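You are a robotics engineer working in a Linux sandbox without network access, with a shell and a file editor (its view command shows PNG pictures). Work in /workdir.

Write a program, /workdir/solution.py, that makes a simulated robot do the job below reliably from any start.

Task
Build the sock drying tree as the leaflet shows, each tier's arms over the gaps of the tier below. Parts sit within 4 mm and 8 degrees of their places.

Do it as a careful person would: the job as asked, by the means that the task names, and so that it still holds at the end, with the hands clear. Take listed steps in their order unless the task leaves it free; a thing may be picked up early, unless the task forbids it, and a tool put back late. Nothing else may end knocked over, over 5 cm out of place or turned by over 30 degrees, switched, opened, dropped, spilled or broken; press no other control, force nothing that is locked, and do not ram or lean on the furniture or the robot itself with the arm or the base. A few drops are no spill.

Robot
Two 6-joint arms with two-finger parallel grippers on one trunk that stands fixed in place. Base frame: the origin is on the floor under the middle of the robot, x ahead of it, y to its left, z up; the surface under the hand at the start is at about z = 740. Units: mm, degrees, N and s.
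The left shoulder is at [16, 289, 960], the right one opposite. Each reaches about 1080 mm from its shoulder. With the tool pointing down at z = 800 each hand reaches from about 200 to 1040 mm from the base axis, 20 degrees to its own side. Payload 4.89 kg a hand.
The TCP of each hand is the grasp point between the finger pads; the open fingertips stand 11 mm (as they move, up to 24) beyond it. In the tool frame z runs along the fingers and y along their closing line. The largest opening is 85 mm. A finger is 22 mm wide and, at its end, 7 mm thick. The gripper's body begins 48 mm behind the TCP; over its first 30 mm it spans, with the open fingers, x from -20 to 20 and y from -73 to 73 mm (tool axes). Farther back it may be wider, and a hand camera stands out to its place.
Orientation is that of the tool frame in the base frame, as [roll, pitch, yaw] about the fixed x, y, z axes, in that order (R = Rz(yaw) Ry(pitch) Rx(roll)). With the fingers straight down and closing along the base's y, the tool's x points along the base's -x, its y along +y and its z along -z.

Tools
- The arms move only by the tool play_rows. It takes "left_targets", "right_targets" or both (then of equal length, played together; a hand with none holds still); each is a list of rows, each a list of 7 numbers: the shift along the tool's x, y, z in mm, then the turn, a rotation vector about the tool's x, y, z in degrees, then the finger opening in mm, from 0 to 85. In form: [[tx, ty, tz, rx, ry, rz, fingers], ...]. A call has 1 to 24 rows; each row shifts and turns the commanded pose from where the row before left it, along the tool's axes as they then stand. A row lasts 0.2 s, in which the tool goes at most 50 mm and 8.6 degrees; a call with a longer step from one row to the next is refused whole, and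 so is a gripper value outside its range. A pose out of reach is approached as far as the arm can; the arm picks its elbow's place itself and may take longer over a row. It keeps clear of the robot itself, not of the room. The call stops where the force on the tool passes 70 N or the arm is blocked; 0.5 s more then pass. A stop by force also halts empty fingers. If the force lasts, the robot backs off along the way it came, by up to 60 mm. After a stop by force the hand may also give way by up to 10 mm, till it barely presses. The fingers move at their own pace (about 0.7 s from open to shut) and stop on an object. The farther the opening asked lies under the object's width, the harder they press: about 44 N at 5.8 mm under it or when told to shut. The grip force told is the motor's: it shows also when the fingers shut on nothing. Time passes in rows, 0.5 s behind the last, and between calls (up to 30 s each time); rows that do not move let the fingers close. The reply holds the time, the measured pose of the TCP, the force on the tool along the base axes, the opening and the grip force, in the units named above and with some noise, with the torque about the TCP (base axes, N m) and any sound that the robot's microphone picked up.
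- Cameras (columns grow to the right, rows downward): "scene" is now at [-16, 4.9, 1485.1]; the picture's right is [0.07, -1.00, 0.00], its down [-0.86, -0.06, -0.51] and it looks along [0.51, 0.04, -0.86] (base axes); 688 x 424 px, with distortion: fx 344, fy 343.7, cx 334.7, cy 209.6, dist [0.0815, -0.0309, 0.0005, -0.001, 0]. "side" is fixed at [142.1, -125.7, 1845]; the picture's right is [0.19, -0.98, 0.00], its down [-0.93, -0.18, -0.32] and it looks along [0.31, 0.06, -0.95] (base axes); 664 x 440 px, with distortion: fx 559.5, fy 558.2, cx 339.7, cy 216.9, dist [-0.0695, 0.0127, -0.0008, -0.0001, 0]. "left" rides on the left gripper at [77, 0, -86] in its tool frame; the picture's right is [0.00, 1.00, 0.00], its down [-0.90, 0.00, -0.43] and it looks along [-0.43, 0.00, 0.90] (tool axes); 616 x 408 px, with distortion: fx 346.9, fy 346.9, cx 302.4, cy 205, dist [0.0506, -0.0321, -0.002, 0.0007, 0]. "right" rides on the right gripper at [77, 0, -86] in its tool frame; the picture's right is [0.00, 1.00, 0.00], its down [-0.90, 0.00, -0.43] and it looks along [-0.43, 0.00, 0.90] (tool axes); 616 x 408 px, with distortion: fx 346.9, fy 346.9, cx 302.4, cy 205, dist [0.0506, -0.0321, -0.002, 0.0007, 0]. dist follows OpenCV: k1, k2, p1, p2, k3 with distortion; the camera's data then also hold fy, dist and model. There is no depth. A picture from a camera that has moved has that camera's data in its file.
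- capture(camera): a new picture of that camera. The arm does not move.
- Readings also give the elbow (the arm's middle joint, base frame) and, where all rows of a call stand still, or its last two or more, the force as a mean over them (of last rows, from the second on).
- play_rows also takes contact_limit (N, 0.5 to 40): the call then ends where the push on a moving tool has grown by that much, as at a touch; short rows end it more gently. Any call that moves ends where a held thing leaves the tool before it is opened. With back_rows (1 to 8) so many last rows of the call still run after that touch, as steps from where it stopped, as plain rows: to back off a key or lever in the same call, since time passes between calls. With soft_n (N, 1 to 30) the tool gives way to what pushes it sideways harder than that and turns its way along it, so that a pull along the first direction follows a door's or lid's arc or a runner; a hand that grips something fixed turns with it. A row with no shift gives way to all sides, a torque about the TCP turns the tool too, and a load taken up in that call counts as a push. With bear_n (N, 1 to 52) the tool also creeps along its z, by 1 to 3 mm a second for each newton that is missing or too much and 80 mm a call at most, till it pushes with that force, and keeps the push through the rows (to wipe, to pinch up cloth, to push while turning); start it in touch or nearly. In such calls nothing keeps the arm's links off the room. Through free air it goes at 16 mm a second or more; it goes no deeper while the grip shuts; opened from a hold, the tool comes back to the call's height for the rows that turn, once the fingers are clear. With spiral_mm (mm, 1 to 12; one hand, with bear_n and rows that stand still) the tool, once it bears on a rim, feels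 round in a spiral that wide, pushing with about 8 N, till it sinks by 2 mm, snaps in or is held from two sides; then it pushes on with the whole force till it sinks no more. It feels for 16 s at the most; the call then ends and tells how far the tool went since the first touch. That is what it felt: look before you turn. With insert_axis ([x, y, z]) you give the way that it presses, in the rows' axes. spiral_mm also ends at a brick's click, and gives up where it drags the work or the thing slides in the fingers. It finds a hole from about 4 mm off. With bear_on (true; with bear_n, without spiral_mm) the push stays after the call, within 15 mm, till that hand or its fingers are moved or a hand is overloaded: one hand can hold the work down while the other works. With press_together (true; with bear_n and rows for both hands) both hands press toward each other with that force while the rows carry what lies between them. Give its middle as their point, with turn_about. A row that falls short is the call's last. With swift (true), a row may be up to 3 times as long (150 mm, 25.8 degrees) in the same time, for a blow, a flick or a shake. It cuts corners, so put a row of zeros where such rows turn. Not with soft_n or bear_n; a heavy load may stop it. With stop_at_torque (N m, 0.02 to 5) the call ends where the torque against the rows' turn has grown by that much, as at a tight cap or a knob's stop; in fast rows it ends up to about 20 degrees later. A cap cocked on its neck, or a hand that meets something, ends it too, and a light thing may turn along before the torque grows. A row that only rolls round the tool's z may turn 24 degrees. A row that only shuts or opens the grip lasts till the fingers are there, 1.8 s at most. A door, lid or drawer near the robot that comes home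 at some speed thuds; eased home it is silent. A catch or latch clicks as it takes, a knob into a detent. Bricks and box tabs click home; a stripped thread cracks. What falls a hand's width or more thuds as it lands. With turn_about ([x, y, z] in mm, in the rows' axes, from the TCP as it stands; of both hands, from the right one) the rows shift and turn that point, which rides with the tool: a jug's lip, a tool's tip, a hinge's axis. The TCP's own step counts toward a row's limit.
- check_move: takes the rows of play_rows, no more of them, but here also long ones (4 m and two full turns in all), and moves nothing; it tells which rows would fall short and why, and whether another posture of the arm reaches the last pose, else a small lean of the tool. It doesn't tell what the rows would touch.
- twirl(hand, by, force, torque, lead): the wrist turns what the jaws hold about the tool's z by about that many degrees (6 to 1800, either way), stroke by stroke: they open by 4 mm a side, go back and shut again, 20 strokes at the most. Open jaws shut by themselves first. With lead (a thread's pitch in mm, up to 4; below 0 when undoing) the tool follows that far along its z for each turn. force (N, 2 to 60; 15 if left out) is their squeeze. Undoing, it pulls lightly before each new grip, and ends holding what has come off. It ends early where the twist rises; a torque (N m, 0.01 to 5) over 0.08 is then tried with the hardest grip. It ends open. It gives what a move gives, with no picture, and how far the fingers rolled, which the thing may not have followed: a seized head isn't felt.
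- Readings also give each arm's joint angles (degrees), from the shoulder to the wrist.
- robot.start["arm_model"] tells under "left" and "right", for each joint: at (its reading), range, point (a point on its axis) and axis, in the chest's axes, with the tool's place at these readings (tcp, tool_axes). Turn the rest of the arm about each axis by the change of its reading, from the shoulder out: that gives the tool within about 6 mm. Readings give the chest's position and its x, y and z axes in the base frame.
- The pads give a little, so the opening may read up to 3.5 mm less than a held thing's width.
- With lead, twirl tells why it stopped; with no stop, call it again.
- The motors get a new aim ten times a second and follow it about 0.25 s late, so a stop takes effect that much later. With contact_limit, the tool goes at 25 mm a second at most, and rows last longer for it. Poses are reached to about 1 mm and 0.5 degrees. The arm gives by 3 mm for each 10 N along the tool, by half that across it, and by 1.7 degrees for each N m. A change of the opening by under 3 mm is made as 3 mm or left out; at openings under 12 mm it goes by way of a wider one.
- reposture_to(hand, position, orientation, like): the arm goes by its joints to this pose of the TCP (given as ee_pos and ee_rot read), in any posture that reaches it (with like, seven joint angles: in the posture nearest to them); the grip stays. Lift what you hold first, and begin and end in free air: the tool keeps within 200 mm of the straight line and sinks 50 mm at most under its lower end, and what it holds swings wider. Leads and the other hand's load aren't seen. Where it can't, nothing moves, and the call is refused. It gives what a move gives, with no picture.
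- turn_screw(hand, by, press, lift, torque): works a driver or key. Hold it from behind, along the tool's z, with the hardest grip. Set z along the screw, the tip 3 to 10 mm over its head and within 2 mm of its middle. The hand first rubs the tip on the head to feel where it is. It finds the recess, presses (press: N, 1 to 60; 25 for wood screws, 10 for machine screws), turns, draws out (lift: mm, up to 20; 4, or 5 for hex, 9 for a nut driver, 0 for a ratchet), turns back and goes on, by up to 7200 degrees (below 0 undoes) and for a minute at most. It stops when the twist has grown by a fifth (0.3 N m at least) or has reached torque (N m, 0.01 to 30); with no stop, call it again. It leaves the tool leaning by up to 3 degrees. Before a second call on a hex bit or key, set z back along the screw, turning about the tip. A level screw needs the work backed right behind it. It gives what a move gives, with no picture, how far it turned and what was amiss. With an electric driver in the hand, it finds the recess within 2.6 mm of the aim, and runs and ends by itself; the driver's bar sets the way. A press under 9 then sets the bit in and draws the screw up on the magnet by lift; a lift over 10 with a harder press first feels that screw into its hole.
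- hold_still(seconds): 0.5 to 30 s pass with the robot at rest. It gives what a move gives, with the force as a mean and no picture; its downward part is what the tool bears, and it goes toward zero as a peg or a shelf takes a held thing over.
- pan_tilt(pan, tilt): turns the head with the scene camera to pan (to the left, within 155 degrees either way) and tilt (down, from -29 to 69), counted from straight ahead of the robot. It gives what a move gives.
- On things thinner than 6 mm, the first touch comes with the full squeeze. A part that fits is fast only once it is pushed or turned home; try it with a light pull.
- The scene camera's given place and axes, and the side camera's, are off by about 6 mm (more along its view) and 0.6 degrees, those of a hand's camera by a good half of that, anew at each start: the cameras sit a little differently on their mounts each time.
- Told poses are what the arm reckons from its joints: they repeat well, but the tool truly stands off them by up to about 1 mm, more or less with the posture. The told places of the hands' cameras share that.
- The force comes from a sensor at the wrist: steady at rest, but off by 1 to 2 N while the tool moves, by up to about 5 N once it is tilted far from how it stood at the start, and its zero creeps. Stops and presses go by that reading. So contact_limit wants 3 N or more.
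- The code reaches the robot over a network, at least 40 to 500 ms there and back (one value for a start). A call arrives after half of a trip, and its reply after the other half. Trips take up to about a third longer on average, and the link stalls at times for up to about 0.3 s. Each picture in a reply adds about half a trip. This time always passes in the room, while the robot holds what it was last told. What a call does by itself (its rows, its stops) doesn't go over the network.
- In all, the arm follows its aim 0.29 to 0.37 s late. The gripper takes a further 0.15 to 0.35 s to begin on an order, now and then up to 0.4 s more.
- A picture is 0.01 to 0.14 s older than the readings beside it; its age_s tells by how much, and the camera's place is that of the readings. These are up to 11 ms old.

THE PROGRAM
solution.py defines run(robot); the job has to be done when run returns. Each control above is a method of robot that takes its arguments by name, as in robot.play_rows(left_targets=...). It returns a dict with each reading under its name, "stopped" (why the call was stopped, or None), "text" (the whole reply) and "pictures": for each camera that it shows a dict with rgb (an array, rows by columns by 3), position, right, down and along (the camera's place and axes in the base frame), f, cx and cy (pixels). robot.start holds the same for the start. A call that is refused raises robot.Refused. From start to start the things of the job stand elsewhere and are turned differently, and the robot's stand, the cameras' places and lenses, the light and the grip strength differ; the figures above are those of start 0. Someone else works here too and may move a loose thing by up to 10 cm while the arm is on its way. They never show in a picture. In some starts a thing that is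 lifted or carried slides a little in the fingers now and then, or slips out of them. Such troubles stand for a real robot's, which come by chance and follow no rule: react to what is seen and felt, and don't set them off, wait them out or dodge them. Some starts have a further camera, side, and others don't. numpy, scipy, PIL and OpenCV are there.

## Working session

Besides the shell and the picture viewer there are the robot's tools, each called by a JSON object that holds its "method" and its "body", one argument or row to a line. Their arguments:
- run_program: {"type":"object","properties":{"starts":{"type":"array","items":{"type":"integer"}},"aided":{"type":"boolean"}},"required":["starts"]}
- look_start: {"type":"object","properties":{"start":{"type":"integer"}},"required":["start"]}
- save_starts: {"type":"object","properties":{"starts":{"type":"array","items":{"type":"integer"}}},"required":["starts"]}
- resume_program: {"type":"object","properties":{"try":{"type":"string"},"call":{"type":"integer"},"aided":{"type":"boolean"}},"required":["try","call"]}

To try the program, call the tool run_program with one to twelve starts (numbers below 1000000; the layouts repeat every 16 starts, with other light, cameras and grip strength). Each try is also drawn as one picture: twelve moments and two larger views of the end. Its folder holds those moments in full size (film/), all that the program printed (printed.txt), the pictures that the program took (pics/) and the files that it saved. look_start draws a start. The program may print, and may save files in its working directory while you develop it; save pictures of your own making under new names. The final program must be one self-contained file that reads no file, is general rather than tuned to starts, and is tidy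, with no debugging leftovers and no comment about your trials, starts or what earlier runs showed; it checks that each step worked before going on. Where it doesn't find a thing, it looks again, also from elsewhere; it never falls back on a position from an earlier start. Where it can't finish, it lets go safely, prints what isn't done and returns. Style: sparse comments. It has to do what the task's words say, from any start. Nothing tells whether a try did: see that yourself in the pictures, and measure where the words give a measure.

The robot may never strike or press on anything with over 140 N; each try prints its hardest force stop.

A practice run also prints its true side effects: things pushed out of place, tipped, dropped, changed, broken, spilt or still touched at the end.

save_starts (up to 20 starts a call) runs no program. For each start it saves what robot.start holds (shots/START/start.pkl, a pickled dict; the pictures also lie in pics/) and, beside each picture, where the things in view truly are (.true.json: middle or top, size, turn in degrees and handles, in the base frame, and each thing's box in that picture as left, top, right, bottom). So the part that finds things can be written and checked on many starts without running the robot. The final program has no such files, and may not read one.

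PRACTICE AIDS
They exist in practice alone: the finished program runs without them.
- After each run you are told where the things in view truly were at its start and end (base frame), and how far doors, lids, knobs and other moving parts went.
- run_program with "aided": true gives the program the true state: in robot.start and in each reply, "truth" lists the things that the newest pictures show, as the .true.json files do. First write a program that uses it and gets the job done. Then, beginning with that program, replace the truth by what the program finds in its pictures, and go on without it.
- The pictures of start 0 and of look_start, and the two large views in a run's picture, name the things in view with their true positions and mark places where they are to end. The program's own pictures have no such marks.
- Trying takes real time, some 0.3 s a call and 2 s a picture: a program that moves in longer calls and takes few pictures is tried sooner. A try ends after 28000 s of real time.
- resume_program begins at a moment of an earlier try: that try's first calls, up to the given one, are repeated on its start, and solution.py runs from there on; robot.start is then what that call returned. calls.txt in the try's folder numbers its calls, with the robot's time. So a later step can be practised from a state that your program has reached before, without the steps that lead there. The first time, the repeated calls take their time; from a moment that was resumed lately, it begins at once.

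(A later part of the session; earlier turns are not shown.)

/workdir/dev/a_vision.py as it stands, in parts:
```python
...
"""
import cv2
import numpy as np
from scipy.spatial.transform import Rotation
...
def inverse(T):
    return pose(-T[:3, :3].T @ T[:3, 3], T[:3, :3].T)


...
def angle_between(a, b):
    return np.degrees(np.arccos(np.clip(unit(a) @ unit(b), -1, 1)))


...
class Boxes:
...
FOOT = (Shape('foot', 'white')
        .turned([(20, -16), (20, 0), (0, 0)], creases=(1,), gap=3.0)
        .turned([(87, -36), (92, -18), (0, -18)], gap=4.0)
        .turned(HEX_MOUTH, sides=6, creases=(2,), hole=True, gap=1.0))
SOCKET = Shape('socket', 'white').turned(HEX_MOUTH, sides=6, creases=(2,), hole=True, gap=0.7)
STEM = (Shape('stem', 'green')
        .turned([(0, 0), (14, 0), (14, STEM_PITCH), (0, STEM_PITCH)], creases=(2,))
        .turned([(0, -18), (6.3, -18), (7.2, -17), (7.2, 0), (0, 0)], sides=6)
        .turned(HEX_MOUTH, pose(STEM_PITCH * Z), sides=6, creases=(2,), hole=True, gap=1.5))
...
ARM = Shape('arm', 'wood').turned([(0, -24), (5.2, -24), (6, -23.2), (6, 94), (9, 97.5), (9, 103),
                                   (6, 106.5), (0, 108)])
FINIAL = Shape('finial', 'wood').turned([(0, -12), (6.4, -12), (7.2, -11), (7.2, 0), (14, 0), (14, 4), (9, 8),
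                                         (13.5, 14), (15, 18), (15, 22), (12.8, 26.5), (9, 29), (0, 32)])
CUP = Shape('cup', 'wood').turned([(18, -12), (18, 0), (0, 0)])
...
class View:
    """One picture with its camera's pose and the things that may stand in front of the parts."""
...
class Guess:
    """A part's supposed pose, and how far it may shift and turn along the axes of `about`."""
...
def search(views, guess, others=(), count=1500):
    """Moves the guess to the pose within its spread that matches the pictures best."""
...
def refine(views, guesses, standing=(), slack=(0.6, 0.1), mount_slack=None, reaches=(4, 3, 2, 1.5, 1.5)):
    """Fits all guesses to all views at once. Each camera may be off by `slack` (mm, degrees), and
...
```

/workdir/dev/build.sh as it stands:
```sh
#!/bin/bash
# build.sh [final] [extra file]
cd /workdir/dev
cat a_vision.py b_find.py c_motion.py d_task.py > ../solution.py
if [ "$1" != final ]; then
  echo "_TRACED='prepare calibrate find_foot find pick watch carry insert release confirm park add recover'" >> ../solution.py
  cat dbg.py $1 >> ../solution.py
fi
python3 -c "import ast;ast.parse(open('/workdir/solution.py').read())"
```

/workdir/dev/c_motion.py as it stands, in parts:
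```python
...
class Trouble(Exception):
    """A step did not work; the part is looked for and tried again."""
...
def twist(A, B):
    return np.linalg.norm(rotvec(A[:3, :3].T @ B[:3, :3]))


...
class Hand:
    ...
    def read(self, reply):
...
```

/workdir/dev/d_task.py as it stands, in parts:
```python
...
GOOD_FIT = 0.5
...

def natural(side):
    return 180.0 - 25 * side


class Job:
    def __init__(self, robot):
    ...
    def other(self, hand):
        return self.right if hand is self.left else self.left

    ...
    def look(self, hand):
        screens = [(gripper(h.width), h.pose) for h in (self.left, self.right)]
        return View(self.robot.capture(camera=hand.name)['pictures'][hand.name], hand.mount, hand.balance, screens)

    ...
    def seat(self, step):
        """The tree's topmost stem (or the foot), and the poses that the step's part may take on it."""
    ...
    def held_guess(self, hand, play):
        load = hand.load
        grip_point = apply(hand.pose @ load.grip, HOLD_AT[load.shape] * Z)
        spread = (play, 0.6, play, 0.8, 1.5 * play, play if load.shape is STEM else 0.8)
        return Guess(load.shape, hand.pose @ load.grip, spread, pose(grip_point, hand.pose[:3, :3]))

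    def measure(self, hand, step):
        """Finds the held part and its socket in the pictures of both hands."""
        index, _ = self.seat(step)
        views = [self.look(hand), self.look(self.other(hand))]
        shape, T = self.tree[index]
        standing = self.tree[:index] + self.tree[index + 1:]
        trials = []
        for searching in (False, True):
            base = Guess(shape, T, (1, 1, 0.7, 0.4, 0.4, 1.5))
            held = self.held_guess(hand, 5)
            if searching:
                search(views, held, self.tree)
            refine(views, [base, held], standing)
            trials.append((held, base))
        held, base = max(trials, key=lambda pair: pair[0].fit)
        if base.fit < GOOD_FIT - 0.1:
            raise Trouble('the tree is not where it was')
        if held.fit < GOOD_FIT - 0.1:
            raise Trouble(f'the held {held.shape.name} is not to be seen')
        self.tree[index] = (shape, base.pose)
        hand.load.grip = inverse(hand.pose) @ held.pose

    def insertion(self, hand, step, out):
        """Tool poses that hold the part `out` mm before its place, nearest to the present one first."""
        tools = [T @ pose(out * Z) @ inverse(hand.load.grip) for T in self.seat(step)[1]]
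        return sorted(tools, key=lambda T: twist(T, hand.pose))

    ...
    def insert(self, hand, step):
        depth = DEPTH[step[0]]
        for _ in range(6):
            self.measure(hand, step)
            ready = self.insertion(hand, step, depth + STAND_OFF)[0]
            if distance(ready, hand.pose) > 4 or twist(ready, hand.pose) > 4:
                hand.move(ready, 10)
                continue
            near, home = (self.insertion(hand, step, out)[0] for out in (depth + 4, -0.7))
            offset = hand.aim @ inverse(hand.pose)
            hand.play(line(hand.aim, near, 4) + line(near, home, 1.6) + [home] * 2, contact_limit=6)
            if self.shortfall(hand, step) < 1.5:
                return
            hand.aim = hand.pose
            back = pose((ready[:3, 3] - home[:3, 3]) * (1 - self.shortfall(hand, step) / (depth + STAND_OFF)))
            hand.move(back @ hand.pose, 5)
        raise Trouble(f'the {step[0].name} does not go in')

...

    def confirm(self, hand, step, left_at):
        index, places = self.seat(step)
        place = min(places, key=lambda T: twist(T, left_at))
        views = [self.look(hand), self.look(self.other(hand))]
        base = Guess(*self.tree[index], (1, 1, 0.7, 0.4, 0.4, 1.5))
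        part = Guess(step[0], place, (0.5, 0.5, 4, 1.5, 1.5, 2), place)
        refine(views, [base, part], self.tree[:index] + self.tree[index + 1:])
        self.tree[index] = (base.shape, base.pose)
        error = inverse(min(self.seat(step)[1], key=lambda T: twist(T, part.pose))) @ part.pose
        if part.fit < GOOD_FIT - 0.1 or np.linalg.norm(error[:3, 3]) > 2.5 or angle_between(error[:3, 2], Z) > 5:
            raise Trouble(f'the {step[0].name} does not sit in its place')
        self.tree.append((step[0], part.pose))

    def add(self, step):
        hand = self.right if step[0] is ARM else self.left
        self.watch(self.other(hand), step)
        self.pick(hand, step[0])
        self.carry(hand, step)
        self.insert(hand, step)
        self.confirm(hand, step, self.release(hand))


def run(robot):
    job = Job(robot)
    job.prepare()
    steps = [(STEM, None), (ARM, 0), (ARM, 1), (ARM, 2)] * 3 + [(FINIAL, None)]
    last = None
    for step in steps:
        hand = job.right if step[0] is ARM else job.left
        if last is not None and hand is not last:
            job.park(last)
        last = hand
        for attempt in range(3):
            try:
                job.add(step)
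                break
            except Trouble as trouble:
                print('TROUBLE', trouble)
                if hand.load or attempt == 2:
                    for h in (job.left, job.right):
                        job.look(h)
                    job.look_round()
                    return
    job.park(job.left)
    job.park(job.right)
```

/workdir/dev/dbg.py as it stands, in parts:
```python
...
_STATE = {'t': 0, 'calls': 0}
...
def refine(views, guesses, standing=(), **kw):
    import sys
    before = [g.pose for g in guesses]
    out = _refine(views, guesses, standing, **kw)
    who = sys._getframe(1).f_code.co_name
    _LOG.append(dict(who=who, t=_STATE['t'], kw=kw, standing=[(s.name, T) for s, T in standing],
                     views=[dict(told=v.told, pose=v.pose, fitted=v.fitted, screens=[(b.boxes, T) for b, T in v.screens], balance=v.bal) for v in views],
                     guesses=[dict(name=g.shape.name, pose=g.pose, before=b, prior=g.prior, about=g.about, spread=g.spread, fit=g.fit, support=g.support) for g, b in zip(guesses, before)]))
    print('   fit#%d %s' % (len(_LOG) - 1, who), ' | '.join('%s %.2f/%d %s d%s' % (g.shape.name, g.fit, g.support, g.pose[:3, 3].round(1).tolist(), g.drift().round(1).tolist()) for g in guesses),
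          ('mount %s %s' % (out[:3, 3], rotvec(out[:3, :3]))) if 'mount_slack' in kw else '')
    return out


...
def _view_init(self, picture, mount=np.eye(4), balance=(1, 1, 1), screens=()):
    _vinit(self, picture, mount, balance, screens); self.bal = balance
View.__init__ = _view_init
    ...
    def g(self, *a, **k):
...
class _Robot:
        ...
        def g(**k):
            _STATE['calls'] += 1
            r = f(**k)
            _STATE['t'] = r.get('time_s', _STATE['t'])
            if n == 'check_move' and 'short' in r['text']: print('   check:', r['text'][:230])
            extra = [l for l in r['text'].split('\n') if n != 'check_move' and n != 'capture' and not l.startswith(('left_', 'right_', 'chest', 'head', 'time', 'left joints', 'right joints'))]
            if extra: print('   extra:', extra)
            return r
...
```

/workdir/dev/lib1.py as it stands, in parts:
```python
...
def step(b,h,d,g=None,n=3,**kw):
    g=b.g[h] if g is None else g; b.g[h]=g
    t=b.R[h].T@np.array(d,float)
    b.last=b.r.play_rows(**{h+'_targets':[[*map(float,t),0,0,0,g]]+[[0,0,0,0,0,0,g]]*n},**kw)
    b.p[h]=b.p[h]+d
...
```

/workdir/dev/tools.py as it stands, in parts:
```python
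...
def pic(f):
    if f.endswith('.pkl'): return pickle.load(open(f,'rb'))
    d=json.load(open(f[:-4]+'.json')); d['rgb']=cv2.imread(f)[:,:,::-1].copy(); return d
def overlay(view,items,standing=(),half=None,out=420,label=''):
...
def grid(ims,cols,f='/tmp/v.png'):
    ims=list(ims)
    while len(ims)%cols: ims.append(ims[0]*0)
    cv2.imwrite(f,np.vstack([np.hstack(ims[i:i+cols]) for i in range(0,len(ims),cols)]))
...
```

```bash
cd /workdir/runs/008_start3; cut -c1-200 printed.txt | grep -v 'fit_foot' | head -190
```

```text
> prepare t=0 call=0 cpu=1
> park right t=0 call=0 cpu=1
   play r 6  [ 450.1 -370.4 1030. ] e [ 0.1 -0.4  0. ] 0.0 F [-0.5  0.2 -0.1] w 85.2 
> park left t=2 call=2 cpu=1
   play l 11  [ 449.6  369.1 1029.6] e [-0.4 -0.9 -0.4] 0.0 F [-0.7  0.3 -0. ] w 85.2 
> find_foot right t=6 call=4 cpu=1
   play r 15  [433.9  11.5 936.9] e [-0.  -0.2  0.4] 0.2 F [0.1 0.5 0. ] w 85.2 
> calibrate right . t=10 call=8 cpu=2
   play r 4  [428.8   5.1 933.7] e [ 0.1 -0.6  0.3] 0.2 F [ 0.2  0.1 -0.2] w 85.2 
   play r 11  [435.1  11.3 851.4] e [-0.1 -0.2 -0.2] 0.2 F [-0.2  0.4 -0.2] w 85.2 
   play r 15  [440.9   6.1 843.4] e [-0.  -0.6  0.7] 0.4 F [-0.8  0.2  0.1] w 85.2 
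   play r 15  [441.9  -0.1 851.6] e [-0. -0.  0.] 0.2 F [-0.5  0.6 -0.1] w 85.2 
   play r 11  [413.2 -69.1 866. ] e [ 0.6 -0.9  0.4] 0.1 F [-0.1  1.4  1.2] w 85.2 
   fit#30 calibrate foot 0.84/1151 [439.3, 5.2, 775.8] d[-0.1, -1.0, 3.9, -0.1, -0.1, -0.3] mount [-0.51 -0.71 -3.92] [-0.34 -0.09 -0.06]
> park right t=33 call=23 cpu=7
   play r 15  [ 449.4 -370.  1030.2] e [-0.6  0.   0.2] 0.2 F [-0.9 -0.   0. ] w 85.2 
> calibrate left . t=39 call=25 cpu=7
   play l 14  [428.    5.5 937.1] e [-0.7  0.  -0.1] 0.2 F [ 0.1 -1.  -0.4] w 85.2 
   play l 11  [431.7  -3.7 856.7] e [-0.2 -0.2 -0.2] 0.3 F [-0.2 -0.2  0.2] w 85.2 
   play l 15  [437.7   1.4 847.8] e [ 0.   0.1 -0.2] 0.2 F [-0.3 -0.2  0.1] w 85.2 
   play l 15  [438.4   7.8 856.5] e [-0.2 -0.3 -0.4] 0.1 F [-0.3 -0.2 -0.3] w 85.2 
   play l 11  [409.5  75.8 870.9] e [ 0.2 -0.5 -0. ] 0.3 F [-0.3  1.  -0.3] w 85.2 
   fit#56 calibrate foot 0.90/1136 [439.3, 4.4, 776.6] d[3.3, 2.5, -0.4, -0.0, -0.1, -0.6] mount [2.88 1.73 1.12] [-0.29 -0.07  0.18]
> park left t=63 call=40 cpu=12
   play l 15  [ 449.5  370.1 1030.3] e [-0.5  0.1  0.3] 0.4 F [-0.6  0.3  0.4] w 85.2 
> add stem/. t=69 call=42 cpu=12
> watch right stem/. t=69 call=42 cpu=12
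   play r 15  [ 396.2 -158.   888.6] e [ 0.  -0.3  0.3] 0.4 F [0.7 1.1 1. ] w 85.2 
> pick left stem t=73 call=44 cpu=12
> find left stem t=73 call=44 cpu=12
   play l 6  [411.4 302.7 981.1] e [-1.1 -0.1 -0.2] 0.2 F [ 0.2 -0.6 -0.3] w 85.2 
   fit#57 fit_stored stem 0.82/349 [530.0, 291.9, 764.3] d[-5.0, 4.4, 0.8, -0.1, 0.0, 40.3] 
   fit#58 fit_stored stem 0.83/349 [529.9, 291.9, 764.4] d[-5.0, 4.4, 0.8, -0.1, 0.0, 10.3] 
   fit#59 fit_stored stem 0.83/349 [529.9, 291.9, 764.3] d[-5.0, 4.4, 0.8, -0.1, 0.0, -19.7] 
   fit#60 fit_stored stem 0.83/349 [529.9, 291.9, 764.3] d[-5.0, 4.5, 0.8, -0.1, 0.0, -49.6] 
   fit#61 fit_stored stem 0.84/361 [439.8, 386.2, 764.4] d[-2.6, 1.1, 0.9, 0.1, 0.2, -39.6] 
   fit#62 fit_stored stem 0.83/358 [439.8, 386.2, 764.4] d[-2.6, 1.1, 0.9, 0.2, 0.1, 50.4] 
   fit#63 fit_stored stem 0.84/358 [439.8, 386.2, 764.4] d[-2.6, 1.1, 0.9, 0.2, 0.1, 20.4] 
   fit#64 fit_stored stem 0.83/358 [439.8, 386.2, 764.4] d[-2.6, 1.1, 0.9, 0.2, 0.1, -9.6] 
   fit#65 fit_stored stem 0.87/314 [350.8, 291.0, 764.4] d[0.9, 1.0, 0.8, -0.0, 0.1, 10.3] 
   fit#66 fit_stored stem 0.86/314 [350.8, 291.0, 764.4] d[0.9, 1.0, 0.8, -0.1, 0.1, -19.7] 
   fit#67 fit_stored stem 0.86/314 [350.8, 291.0, 764.4] d[0.9, 1.0, 0.8, -0.1, 0.1, -49.7] 
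   fit#68 fit_stored stem 0.86/314 [350.8, 291.0, 764.4] d[0.9, 1.0, 0.8, 0.0, 0.1, 40.3] 
   play l 7  [350.5 291.  886.4] e [-0.4 -0.  -0. ] 0.4 F [-0.1 -0.2 -0.4] w 42.4 
   fit#69 fit_stored stem 0.87/324 [350.2, 291.3, 764.8] d[-0.7, 0.3, 0.4, 0.1, -0.2, 0.0] 
   play l 5  [349.7 291.1 853. ] e [-0.4 -0.2  0.2] 0.4 F [-0.6 -0.5 -0.3] w 42.4 
   play l 10 {'contact_limit': 8} [349.9 291.2 826.6] e [-0.2 -0.1 -0.2] 0.4 F [-0.3 -0.5  0.1] w 42.4 
   play l 3  [349.9 291.2 826.7] e [-0.2 -0.1 -0.1] 0.4 F [-0.5 -0.6  0.7] w 28.0 
   play l 9  [349.8 291.  896.3] e [-0.3 -0.3 -0.5] 0.1 F [-0.4 -0.4 -0.9] w 28.0 
> carry left stem/. t=95 call=55 cpu=18
   play l 13  [438.6   4.6 872.6] e [-0.7  0.3  0.2] 0.3 F [-0.4  0.  -0.3] w 28.0 
> insert left stem/. t=99 call=57 cpu=18
   fit#70 measure foot 0.79/356 [439.1, 4.9, 776.1] d[-0.2, 0.5, -0.4, 0.1, -0.1, -0.1] | stem 0.74/489 [439.5, 4.8, 809.3] d[-0.8, 0.3, 1.4, 0.0, 0.3, -0.1] 
   fit#71 measure foot 0.80/357 [439.1, 4.9, 776.1] d[-0.2, 0.5, -0.4, 0.1, -0.1, -0.1] | stem 0.74/490 [439.5, 4.8, 809.4] d[-0.7, 0.3, 1.4, -0.0, 0.3, -0.1] 
   play l 20 {'contact_limit': 6} [438.2   4.5 839.8] e [ 0.2 -0.1  1.1] 0.3 F [-0.7 -0.1  1.2] w 28.0 
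> release left t=106 call=60 cpu=19
   play l 3  [437.9   4.5 838.8] e [-0.1 -0.1  0.1] 0.3 F [-0.5 -0.2  0.3] w 44.0 
   play l 8  [438.3   4.9 913.8] e [0.4 0.4 0. ] 0.0 F [-0.7 -0.4 -0.2] w 44.0 
> confirm left stem/. . t=111 call=62 cpu=19
   fit#72 confirm foot 0.88/261 [439.3, 5.0, 776.1] d[0.2, 0.1, -0.0, -0.0, 0.1, 0.1] | stem 0.73/587 [439.1, 5.0, 776.4] d[-0.1, 0.1, 0.3, -0.0, 0.2, -0.0] 
> park left t=111 call=64 cpu=20
   play l 14  [ 451.   370.4 1030.1] e [ 1.   0.4 -0.5] 0.1 F [-0.9  0.2  0.2] w 44.0 
> add arm/0 t=116 call=66 cpu=20
> watch left arm/0 t=116 call=66 cpu=20
   play l 15  [396.1 168.  919. ] e [-0.1  0.9 -0.1] 0.3 F [ 0.3  0.8 -0.4] w 84.8 
> pick right arm t=121 call=68 cpu=20
> find right arm t=121 call=68 cpu=20
   play r 17  [ 393.3 -296.9  980.1] e [-0.1 -0.6 -0.1] 0.2 F [ 0.3 -0.1  0. ] w 85.2 
   fit#73 fit_stored arm 0.78/146 [398.6, -288.4, 762.3] d[1.7, 0.7, -0.2, 0.0, 0.0, -2.0] 
   fit#74 fit_stored arm 0.92/142 [399.0, -204.7, 761.8] d[1.9, 0.3, -0.7, -0.1, 0.0, -2.1] 
   fit#75 fit_stored arm 0.71/148 [366.6, -288.3, 762.7] d[-2.1, 0.8, 0.0, -0.1, 0.0, -0.3] 
   fit#76 fit_stored arm 0.89/142 [367.1, -204.9, 762.0] d[-2.0, 0.1, -0.4, -0.2, 0.0, -0.3] 
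   fit#77 fit_stored arm 0.58/146 [493.4, -286.3, 762.5] d[-1.4, 2.7, -0.0, 0.0, 0.0, -0.2] 
   fit#78 fit_stored arm 0.70/142 [494.1, -205.4, 762.1] d[-0.9, -0.3, -0.4, -0.1, 0.0, -0.2] 
   fit#79 fit_stored arm 0.80/146 [333.4, -288.0, 762.3] d[-1.3, 1.0, -0.3, 0.0, -0.0, 1.7] 
   fit#80 fit_stored arm 0.92/143 [333.8, -204.8, 761.9] d[-1.3, 0.2, -0.6, -0.1, -0.0, 1.8] 
   fit#81 fit_stored arm 0.70/146 [526.9, -288.3, 762.2] d[-1.8, 0.7, -0.4, -0.0, -0.0, -0.3] 
   fit#82 fit_stored arm 0.84/143 [528.1, -204.9, 761.6] d[-1.1, 0.1, -0.9, -0.2, -0.0, -0.4] 
   fit#83 fit_stored arm 0.55/146 [462.6, -288.1, 762.3] d[-2.1, 0.9, -0.3, -0.0, 0.0, -0.3] 
   fit#84 fit_stored arm 0.74/142 [463.7, -204.5, 761.5] d[-1.5, 0.6, -0.9, -0.2, 0.0, -0.4] 
   fit#85 fit_stored arm 0.76/147 [430.6, -288.3, 762.4] d[-2.1, 0.7, -0.2, 0.0, -0.0, -0.4] 
   fit#86 fit_stored arm 0.93/142 [431.6, -204.7, 761.7] d[-1.6, 0.3, -0.8, -0.2, -0.0, -0.4] 
   fit#87 fit_stored arm 0.66/147 [559.0, -288.5, 762.2] d[0.2, 0.5, -0.3, 0.1, 0.0, -2.1] 
   fit#88 fit_stored arm 0.77/143 [560.0, -205.0, 761.8] d[1.0, 0.0, -0.8, -0.1, 0.0, -2.2] 
   fit#89 fit_stored arm 0.73/147 [589.8, -286.5, 762.4] d[-0.8, 2.5, -0.2, -0.1, -0.0, 1.7] 
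   fit#90 fit_stored arm 0.84/140 [591.2, -205.4, 761.9] d[-0.1, -0.3, -0.5, -0.2, -0.0, 1.5] 
   fit#91 fit_stored arm 0.44/152 [479.3, -304.4, 762.5] d[6.4, 0.5, -0.0, -0.0, 0.0, -0.1] 
   fit#92 fit_stored arm 0.35/149 [562.3, -305.0, 762.5] d[5.4, 0.5, -0.1, 0.0, 0.1, -0.7] 
   fit#93 fit_stored arm 0.20/144 [458.9, -287.5, 762.6] d[-2.6, 2.9, 0.0, -0.1, -0.0, 2.3] 
   fit#94 fit_stored arm 0.26/143 [434.8, -208.0, 762.7] d[-0.3, 2.7, 0.1, 0.1, 0.0, -1.6] 
   fit#95 fit_stored arm 0.28/143 [432.2, -304.7, 762.6] d[7.3, -1.1, 0.0, -0.0, -0.0, 1.3] 
   fit#96 fit_stored arm 0.30/147 [332.2, -303.3, 762.0] d[-8.7, -0.6, -0.8, 0.0, 0.2, 1.6] 
   check: right hand would fall short: row 19 (row 19: the arm would meet the robot's body; short by 6.0 mm and 0.0 degrees; no clear posture reaches the last pose from here; it does with the tool tur
   check: right hand would fall short: row 19 (row 19: the arm would meet the robot's body; short by 13.0 mm and 0.0 degrees; no clear posture reaches the last pose from here; it does with the tool tu
   play r 19  [ 333.  -253.6  835.8] e [-0.6 -0.5  0.2] 0.2 F [0.7 0.4 1. ] w 21.2 
   fit#97 fit_stored arm 0.94/124 [334.3, -205.1, 762.2] d[0.5, -0.3, 0.3, -0.0, -0.0, 0.1] 
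   play r 5  [ 333.5 -253.9  801.6] e [-0.7 -0.5 -0.3] 0.2 F [0.6 0.4 1.5] w 21.2 
   play r 10 {'contact_limit': 8} [ 333.6 -253.8  776.2] e [-0.6 -0.4  0.3] 0.2 F [0.1 0.7 0.4] w 21.2 
   play r 3  [ 333.6 -253.8  776.2] e [-0.6 -0.4  0.3] 0.2 F [0.3 0.7 0.8] w 11.6 
   play r 9  [ 333.3 -254.   846.2] e [-0.9 -0.6  0.3] 0.2 F [-0.3  0.8 -0.6] w 11.6 
> carry right arm/0 t=151 call=81 cpu=28
   play r 18  [526.6 -15.  879.4] e [ 0.1 -0.7 -0.2] 0.3 F [-0.4  0.3 -0.4] w 11.6 
> insert right arm/0 t=156 call=83 cpu=28
   fit#98 measure stem 0.81/341 [439.3, 5.4, 776.5] d[0.2, 0.5, 0.1, -0.2, -0.2, 0.0] | arm 0.64/122 [502.8, -11.0, 835.9] d[-1.3, -0.0, 0.4, -0.1, 0.8, 0.3] 
   fit#99 measure stem 0.82/341 [439.3, 5.4, 776.5] d[0.2, 0.5, 0.1, -0.2, -0.2, 0.1] | arm 0.64/122 [502.8, -10.9, 835.9] d[-1.3, -0.0, 0.4, -0.1, 0.8, 0.3] 
   play r 24 {'contact_limit': 6} [497.2  -6.5 851. ] e [ 0.4 -0.3 -0.1] 0.2 F [1.7 0.4 1.7] w 11.6 
> release right t=163 call=86 cpu=30
   play r 3  [496.1  -6.9 849.2] e [-0.7 -0.7 -1.9] 0.3 F [ 0.4  0.5 -0. ] w 27.6 
   play r 8  [496.   -7.  924.8] e [-0.1 -0.1  0.6] 0.0 F [-0.5  0.9 -1.1] w 27.6 
> confirm right arm/0 . t=168 call=88 cpu=30
   fit#100 confirm stem 0.84/375 [438.9, 5.7, 776.8] d[-0.4, 0.3, 0.3, -0.1, 0.1, 0.0] | arm 0.80/224 [473.9, -2.8, 806.5] d[-0.4, -0.2, -1.0, 0.1, -2.3, 0.1] 
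> add arm/1 t=168 call=90 cpu=30
> watch left arm/1 t=168 call=90 cpu=30
   play l 11  [302.6 102.3 919.8] e [0.5 0.9 0.2] 0.4 F [-0.7  0.9  1. ] w 84.8 
> pick right arm t=172 call=92 cpu=30
   play r 19  [ 366.5 -257.3  832.3] e [-0.3  0.2 -0.5] 0.1 F [0.9 0.8 1.4] w 20.8 
   fit#101 fit_stored arm 0.91/100 [367.4, -205.0, 762.6] d[0.4, -0.1, 0.6, -0.0, -0.0, 0.2] 
   play r 5  [ 367.  -257.4  799.2] e [-0.3  0.2 -0.1] 0.2 F [0.4 0.7 2. ] w 20.8 
   play r 10 {'contact_limit': 8} [ 367.1 -257.8  773.8] e [-0.2 -0.2  0.5] 0.1 F [1.3 0.5 2.2] w 20.8 
   play r 3  [ 367.  -257.8  773.8] e [-0.3 -0.2  0.5] 0.1 F [0.9 0.7 2.2] w 12.0 
   play r 9  [ 367.  -258.   843.7] e [-0.3 -0.4  0.4] 0.1 F [0.5 0.1 0.6] w 12.0 
> carry right arm/1 t=188 call=99 cpu=30
   play r 38  [412.7  95.7 881.2] e [ 0.2 -0.1  0. ] 0.3 F [0.4 0.  0.1] w 11.6 
> insert right arm/1 t=198 call=102 cpu=31
   fit#102 measure stem 0.83/371 [438.4, 5.0, 776.5] d[-0.5, -0.6, -0.3, -0.0, -0.0, -0.0] | arm 0.57/142 [420.6, 69.2, 836.9] d[-2.1, -0.3, -0.7, 0.0, 0.2, -0.0] 
   fit#103 measure stem 0.83/371 [438.4, 5.0, 776.4] d[-0.4, -0.7, -0.4, -0.0, -0.0, -0.0] | arm 0.82/150 [420.6, 69.5, 836.4] d[-3.4, -0.3, 0.8, 0.1, 2.2, -0.1] 
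   play r 2  [413.9  91.5 881.5] e [1.  0.2 0.1] 0.2 F [-0.5  0.2  0. ] w 11.6 
   fit#104 measure stem 0.83/375 [438.6, 4.7, 776.2] d[0.2, -0.2, -0.2, 0.0, -0.0, -0.1] | arm 0.86/145 [421.1, 66.6, 835.2] d[0.2, 0.1, 0.6, -0.0, 0.0, 0.0] 
   fit#105 measure stem 0.84/375 [438.6, 4.7, 776.2] d[0.2, -0.2, -0.3, 0.0, 0.0, -0.1] | arm 0.84/145 [421.1, 66.6, 835.2] d[0.2, 0.1, 0.6, -0.0, 0.0, 0.0] 
   play r 23 {'contact_limit': 6} [421.9  63.9 853.9] e [0.4 0.2 0.9] 0.1 F [-0.8  2.6  2.4] w 11.6 
> release right t=209 call=108 cpu=33
   play r 3  [422.1  63.1 852.9] e [ 0.6 -0.6 -0.1] 0.1 F [-0.4  1.2  1. ] w 27.6 
   play r 8  [421.8  63.1 928.2] e [-0.3  0.   0.3] 0.0 F [ 0.6  0.9 -0.3] w 27.6 
> confirm right arm/1 . t=213 call=110 cpu=33
   fit#106 confirm stem 0.78/541 [438.6, 4.0, 776.3] d[-0.0, -0.7, 0.1, -0.2, 0.2, -0.3] | arm 0.60/235 [428.5, 39.5, 806.6] d[-0.5, 0.1, -0.3, -0.2, -1.5, 0.1] 
> add arm/2 t=213 call=112 cpu=34
> watch left arm/2 t=213 call=112 cpu=34
   play l 4  [302.8 102.3 919.8] e [0.7 0.9 0.5] 0.4 F [-0.4  0.9  0.3] w 84.8 
> pick right arm t=217 call=114 cpu=34
   play r 31  [ 399.1 -257.7  833.7] e [ 0.3 -0.4  1.2] 0.4 F [0.9 0.9 1.4] w 20.8 
   fit#107 fit_stored arm 0.92/104 [399.9, -204.8, 762.3] d[0.9, -0.1, 0.6, -0.0, -0.0, -0.0] 
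   play r 5  [ 399.3 -257.9  799.5] e [-0.5 -0.5  0.5] 0.4 F [1.2 1.  1.7] w 20.8 
   play r 10 {'contact_limit': 8} [ 400.  -257.8  774.4] e [ 0.2 -0.4  1.4] 0.4 F [1.6 0.2 1.9] w 20.8 
   play r 3  [ 399.9 -257.8  774.4] e [ 0.1 -0.4  1.4] 0.4 F [1.  0.8 1.8] w 12.0 
   play r 9  [ 399.7 -257.7  844.2] e [-0.1 -0.3  1.2] 0.4 F [1.3 0.4 0.8] w 12.0 
> carry right arm/2 t=236 call=122 cpu=34
   play r 18  [370.4 -60.8 882.2] e [-0.7 -0.4  0.6] 0.4 F [-0.3  0.5 -0.1] w 12.0 
> insert right arm/2 t=240 call=124 cpu=35
   fit#108 measure stem 0.81/390 [438.7, 4.6, 776.5] d[0.1, 0.5, 0.2, 0.2, 0.0, 0.3] | arm 0.77/117 [393.3, -42.8, 838.5] d[-0.6, 0.3, -1.8, -0.0, -0.0, 0.0] 
   fit#109 measure stem 0.80/390 [438.7, 4.6, 776.5] d[0.1, 0.5, 0.2, 0.2, 0.0, 0.3] | arm 0.77/117 [393.3, -42.8, 838.6] d[-0.6, 0.3, -1.8, -0.0, -0.0, 0.0] 
   play r 24 {'contact_limit': 6} [391.5 -40.3 852. ] e [-0.3 -0.9  1.2] 0.5 F [-0.4  0.2  0.1] w 12.0 
> release right t=248 call=127 cpu=36
   play r 3  [391.5 -40.3 852. ] e [-0.3 -0.9  1.2] 0.4 F [-0.4  0.3  0.1] w 27.6 
   play r 8  [391.7 -40.5 927.5] e [ 0.2 -0.2  0.5] 0.0 F [-0.7  1.  -1.4] w 27.6 
> confirm right arm/2 . t=253 call=129 cpu=36
   fit#110 confirm stem 0.77/497 [439.7, 4.1, 776.3] d[1.0, -0.5, -0.2, 0.0, -0.1, 2.4] | arm 0.54/225 [413.3, -21.1, 807.7] d[0.2, 0.8, 0.1, 2.2, -1.6, -0.1] 
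  !! confirm the arm does not sit in its place
  !! add the arm does not sit in its place
TROUBLE the arm does not sit in its place
> add arm/2 t=253 call=131 cpu=37
> watch left arm/2 t=253 call=131 cpu=37
   play l 4  [302.8 102.3 919.8] e [0.7 0.9 0.6] 0.4 F [-0.5  1.   0.3] w 84.8 
> pick right arm t=256 call=133 cpu=37
   play r 15  [ 432.  -257.5  832. ] e [ 0.8 -0.2 -0.4] 0.3 F [0.7 0.8 1.5] w 20.8 
   fit#111 fit_stored arm 0.87/100 [432.9, -204.8, 762.1] d[1.6, -0.1, 0.5, -0.0, -0.0, 0.3] 
   play r 5  [ 433.5 -256.9  798.2] e [ 0.7  0.5 -0.7] 0.2 F [1.2 0.6 1.4] w 20.8 
   play r 10 {'contact_limit': 8} [ 433.6 -257.3  772.8] e [ 0.8  0.1 -0.1] 0.2 F [0.8 1.1 1.5] w 20.8 
   play r 3  [ 433.6 -257.3  772.8] e [ 0.8  0.1 -0.1] 0.2 F [0.9 1.3 2.2] w 12.0 
   play r 9  [ 433.4 -257.3  842.6] e [ 0.6  0.1 -0.3] 0.2 F [0.9 0.8 0.6] w 12.0 
> carry right arm/2 t=271 call=140 cpu=37
   play r 18  [378.3 -65.2 882.9] e [1.  0.9 2.6] 0.9 F [-1.1  2.2  4.7] w 11.6 
   play r 2  [377.4 -65.7 880.6] e [0.1 0.4 0.3] 0.3 F [-0.8  1.6  6. ] w 11.6 
> insert right arm/2 t=277 call=143 cpu=37
   fit#112 measure stem 0.39/370 [439.1, 2.9, 776.6] d[-0.6, -1.2, 0.3, -0.1, 0.2, -0.9] | arm 0.49/123 [398.0, -43.8, 837.6] d[-2.4, 0.1, 1.5, -0.2, 5.6, 0.2] 
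   fit#113 measure stem 0.40/352 [438.6, 3.3, 777.0] d[-1.1, -0.8, 0.7, -0.0, 0.2, -1.1] | arm 0.51/168 [402.8, -39.5, 820.4] d[4.8, 0.9, 17.7, 1.1, 3.7, -1.2] 
  !! insert the tree is not where it was
  !! add the tree is not where it was
TROUBLE the tree is not where it was
END t=277 calls=148 cpu=39
```

View /workdir/runs/008_start3/film.png

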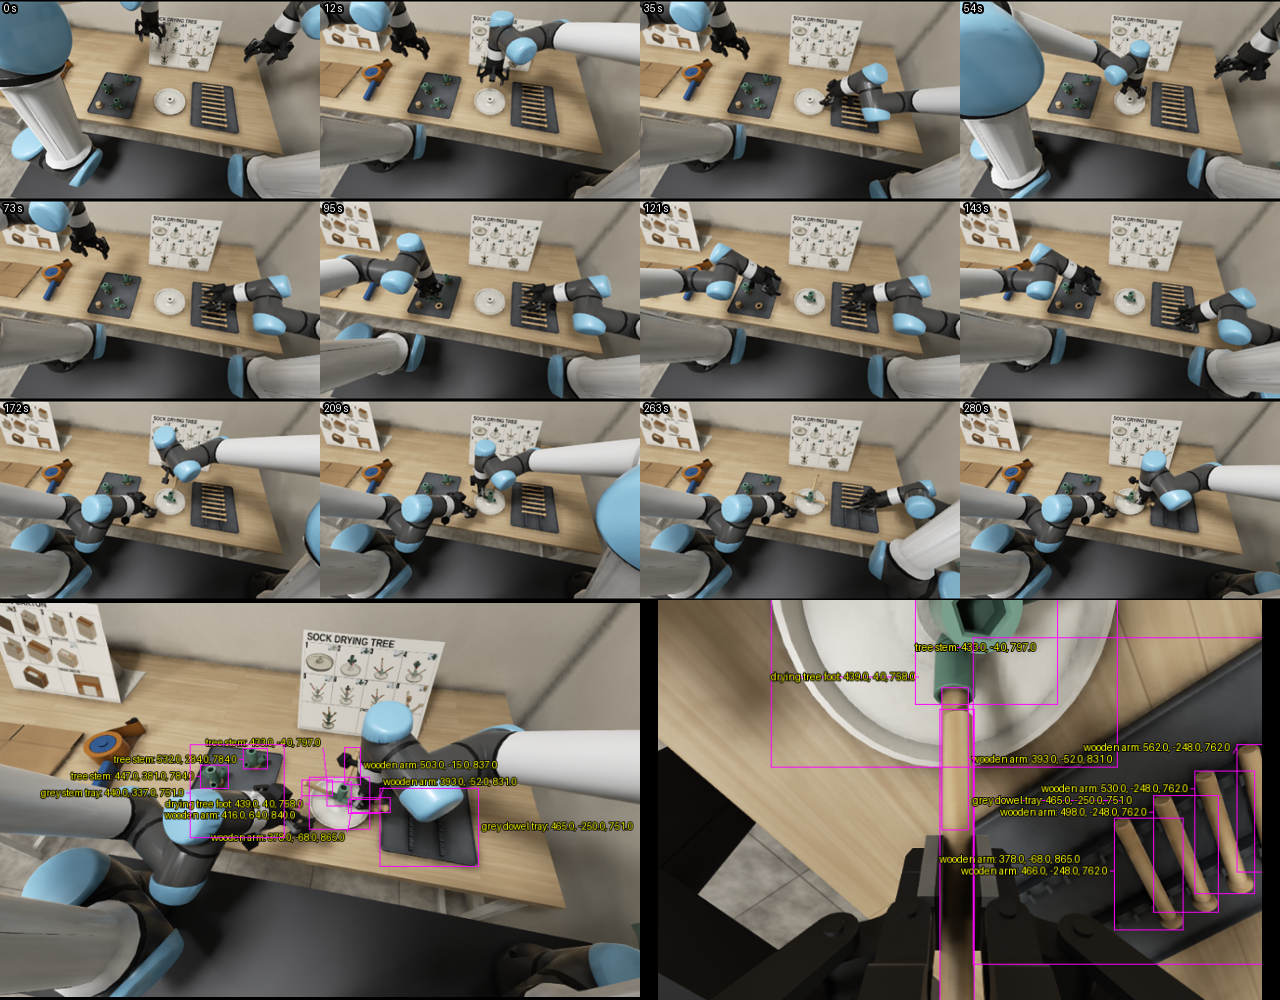

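```bash
cd /workdir/dev; cat > rev.py <<'E'
"""rev.py RUN fit# ... : overlays of logged fits -> /tmp/v.png"""
from tools import *
import os
SH={s.name:s for s in (FOOT,STEM,ARM,FINIAL,CUP,SOCKET)}
def rundir(r): return sorted(glob.glob('/workdir/runs/%03d_*'%int(r)))[0]
_c={}
def load(r):
    if r not in _c:
        D=rundir(r); L=pickle.load(open(D+'/fits.pkl','rb'))
        P=[(f[:-5]+'.png',json.load(open(f))) for f in sorted(glob.glob(D+'/pics/*.json')) if not f.endswith('true.json')]
        _c[r]=(L,[(f,d) for f,d in P if 'position' in d])
    return _c[r]
def views_of(r,n):
    L,P=load(r); e=L[n]; out=[]
    for v in e['views']:
        c=[(f,d) for f,d in P if np.allclose(d['position'],v['told'][:3,3],atol=.02)]
        if 'call' in v: c=[min(c,key=lambda x:abs(int(os.path.basename(x[0])[:3].strip('_'))-v['call']))]
        w=View(pic(c[0][0]),balance=v['balance'],screens=[(Boxes(b),T) for b,T in v['screens']]); w.pose=v['pose']; w.fitted=v['fitted']; w.file=c[0][0]
        out.append(w)
    return e,out
if __name__=='__main__':
    ims=[]; out=int(os.environ.get('S',480))
    for a in sys.argv[2:]:
        e,V=views_of(sys.argv[1],int(a))
        for v in V:
            ims.append(overlay(v,[(SH[g['name']],g['pose']) for g in e['guesses']],[(SH[n],T) for n,T in e['standing']],half=float(os.environ['H']) if 'H' in os.environ else None,out=out,
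              label='#%s %s '%(a,os.path.basename(v.file))+' '.join('%.2f'%g['fit'] for g in e['guesses'])))
    grid(ims,min(len(ims),int(os.environ.get('C',2))))
E
python3 - <<'E'
s=open('/workdir/dev/dbg.py').read()
s=s.replace("balance=v.bal)","balance=v.bal, call=v.call)").replace("self.bal = balance","self.bal = balance; self.call = _STATE['calls']")
open('/workdir/dev/dbg.py','w').write(s)
E
S=600 python3 rev.py 8 106 110
```

```text
(no output)
```

View /tmp/v.png

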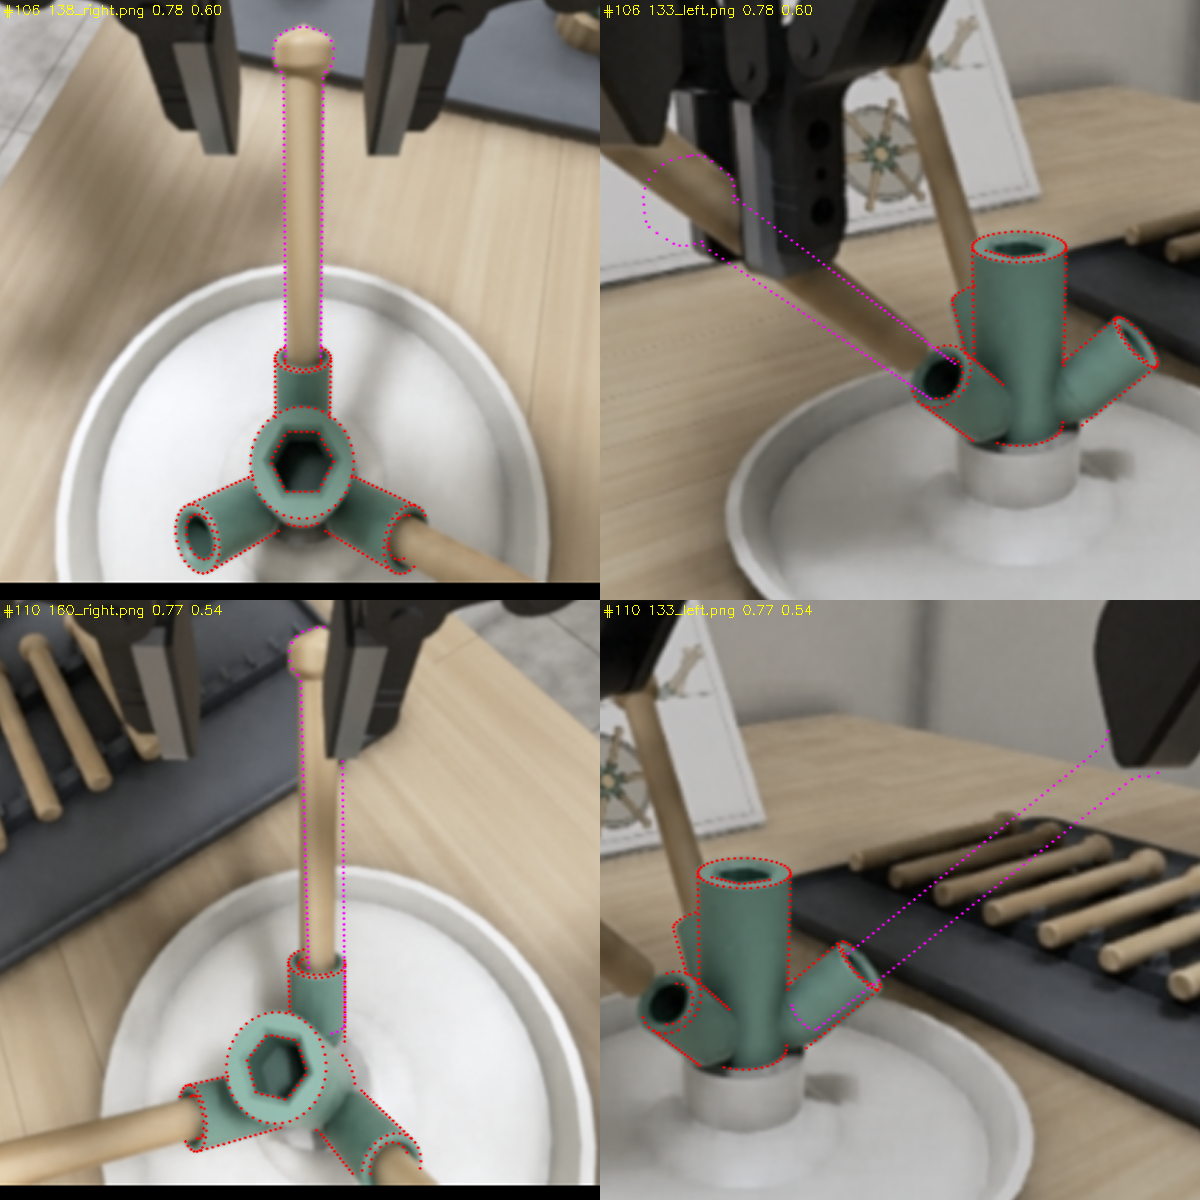

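```bash
cd /workdir/dev; python3 - <<'E'
s=open('dbg.py').read()
s=s.replace("call=v.call)","sig=v.sig)").replace("self.call = _STATE['calls']","self.sig = int(picture['rgb'][::7, ::11].astype(int).sum())")
open('dbg.py','w').write(s)
s=open('rev.py').read()
s=s.replace("""        if 'call' in v: c=[min(c,key=lambda x:abs(int(os.path.basename(x[0])[:3].strip('_'))-v['call']))]
""","""        if 'sig' in v and len(c)>1: c=[min(c,key=lambda x:abs(int(cv2.imread(x[0])[::7,::11].astype(int).sum())-v['sig']))]
""")
open('rev.py','w').write(s)
s=open('d_task.py').read()
a=s.index("    def measure(self, hand, step):"); b=s.index("    def insertion(self")
s=s[:a]+'''    def fit_beside_tree(self, hand, step, make_guess):
        """Fits the top of the tree, and a part at it, to the pictures of both hands."""
        index, _ = self.seat(step)
        views = [self.look(hand), self.look(self.other(hand))]
        shape, T = self.tree[index]
        standing = self.tree[:index] + self.tree[index + 1:]
        base = Guess(shape, T, (1, 1, 0.7, 0.4, 0.4, 1.5))
        refine(views, [base], standing + [(step[0], make_guess().pose)])
        if base.fit < GOOD_FIT:
            raise Trouble('the tree is not where it was')
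        self.tree[index] = (shape, base.pose)
        trials = []
        for part in (make_guess(), search(views, make_guess(), self.tree)):
            trials.append((part, copy(base)))
            refine(views, trials[-1], standing)
        part, base = max(trials, key=lambda pair: pair[0].fit)
        self.tree[index] = (shape, base.pose)
        return part

    def measure(self, hand, step):
        held = self.fit_beside_tree(hand, step, lambda: self.held_guess(hand, 5))
        if held.fit < GOOD_FIT:
            raise Trouble(f'the held {held.shape.name} is not to be seen')
        hand.load.grip = inverse(hand.pose) @ held.pose

'''+s[b:]
a=s.index("    def confirm(self"); b=s.index("    def add(self")
s=s[:a]+'''    def confirm(self, hand, step, left_at):
        def place():
            return min(self.seat(step)[1], key=lambda T: twist(T, left_at))

        part = self.fit_beside_tree(hand, step, lambda: Guess(step[0], place(), (0.5, 0.5, 4, 1.5, 1.5, 2), place()))
        error = inverse(place()) @ part.pose
        print('   seat error', error[:3, 3].round(1), round(angle_between(error[:3, 2], Z), 1))
        if part.fit < GOOD_FIT - 0.1 or np.linalg.norm(error[:3, 3]) > 3 or angle_between(error[:3, 2], Z) > 6:
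            raise Trouble(f'the {step[0].name} does not sit in its place')
        self.tree.append((step[0], part.pose))

'''+s[b:]
s=s.replace("if hand.load or attempt == 2:","if hand.load or attempt == 2 or 'sit in' in str(trouble) or 'slipped' in str(trouble) or 'tree is' in str(trouble):")
s=s.replace("""            offset = hand.aim @ inverse(hand.pose)
""","")
s=s.replace("""def natural(side):
    return 180.0 - 25 * side


""","")
open('d_task.py','w').write(s)
s=open('a_vision.py').read()
s=s.replace("import cv2\n","from copy import copy\n\nimport cv2\n")
open('a_vision.py','w').write(s)
E
./build.sh
```

```text
(no output)
```

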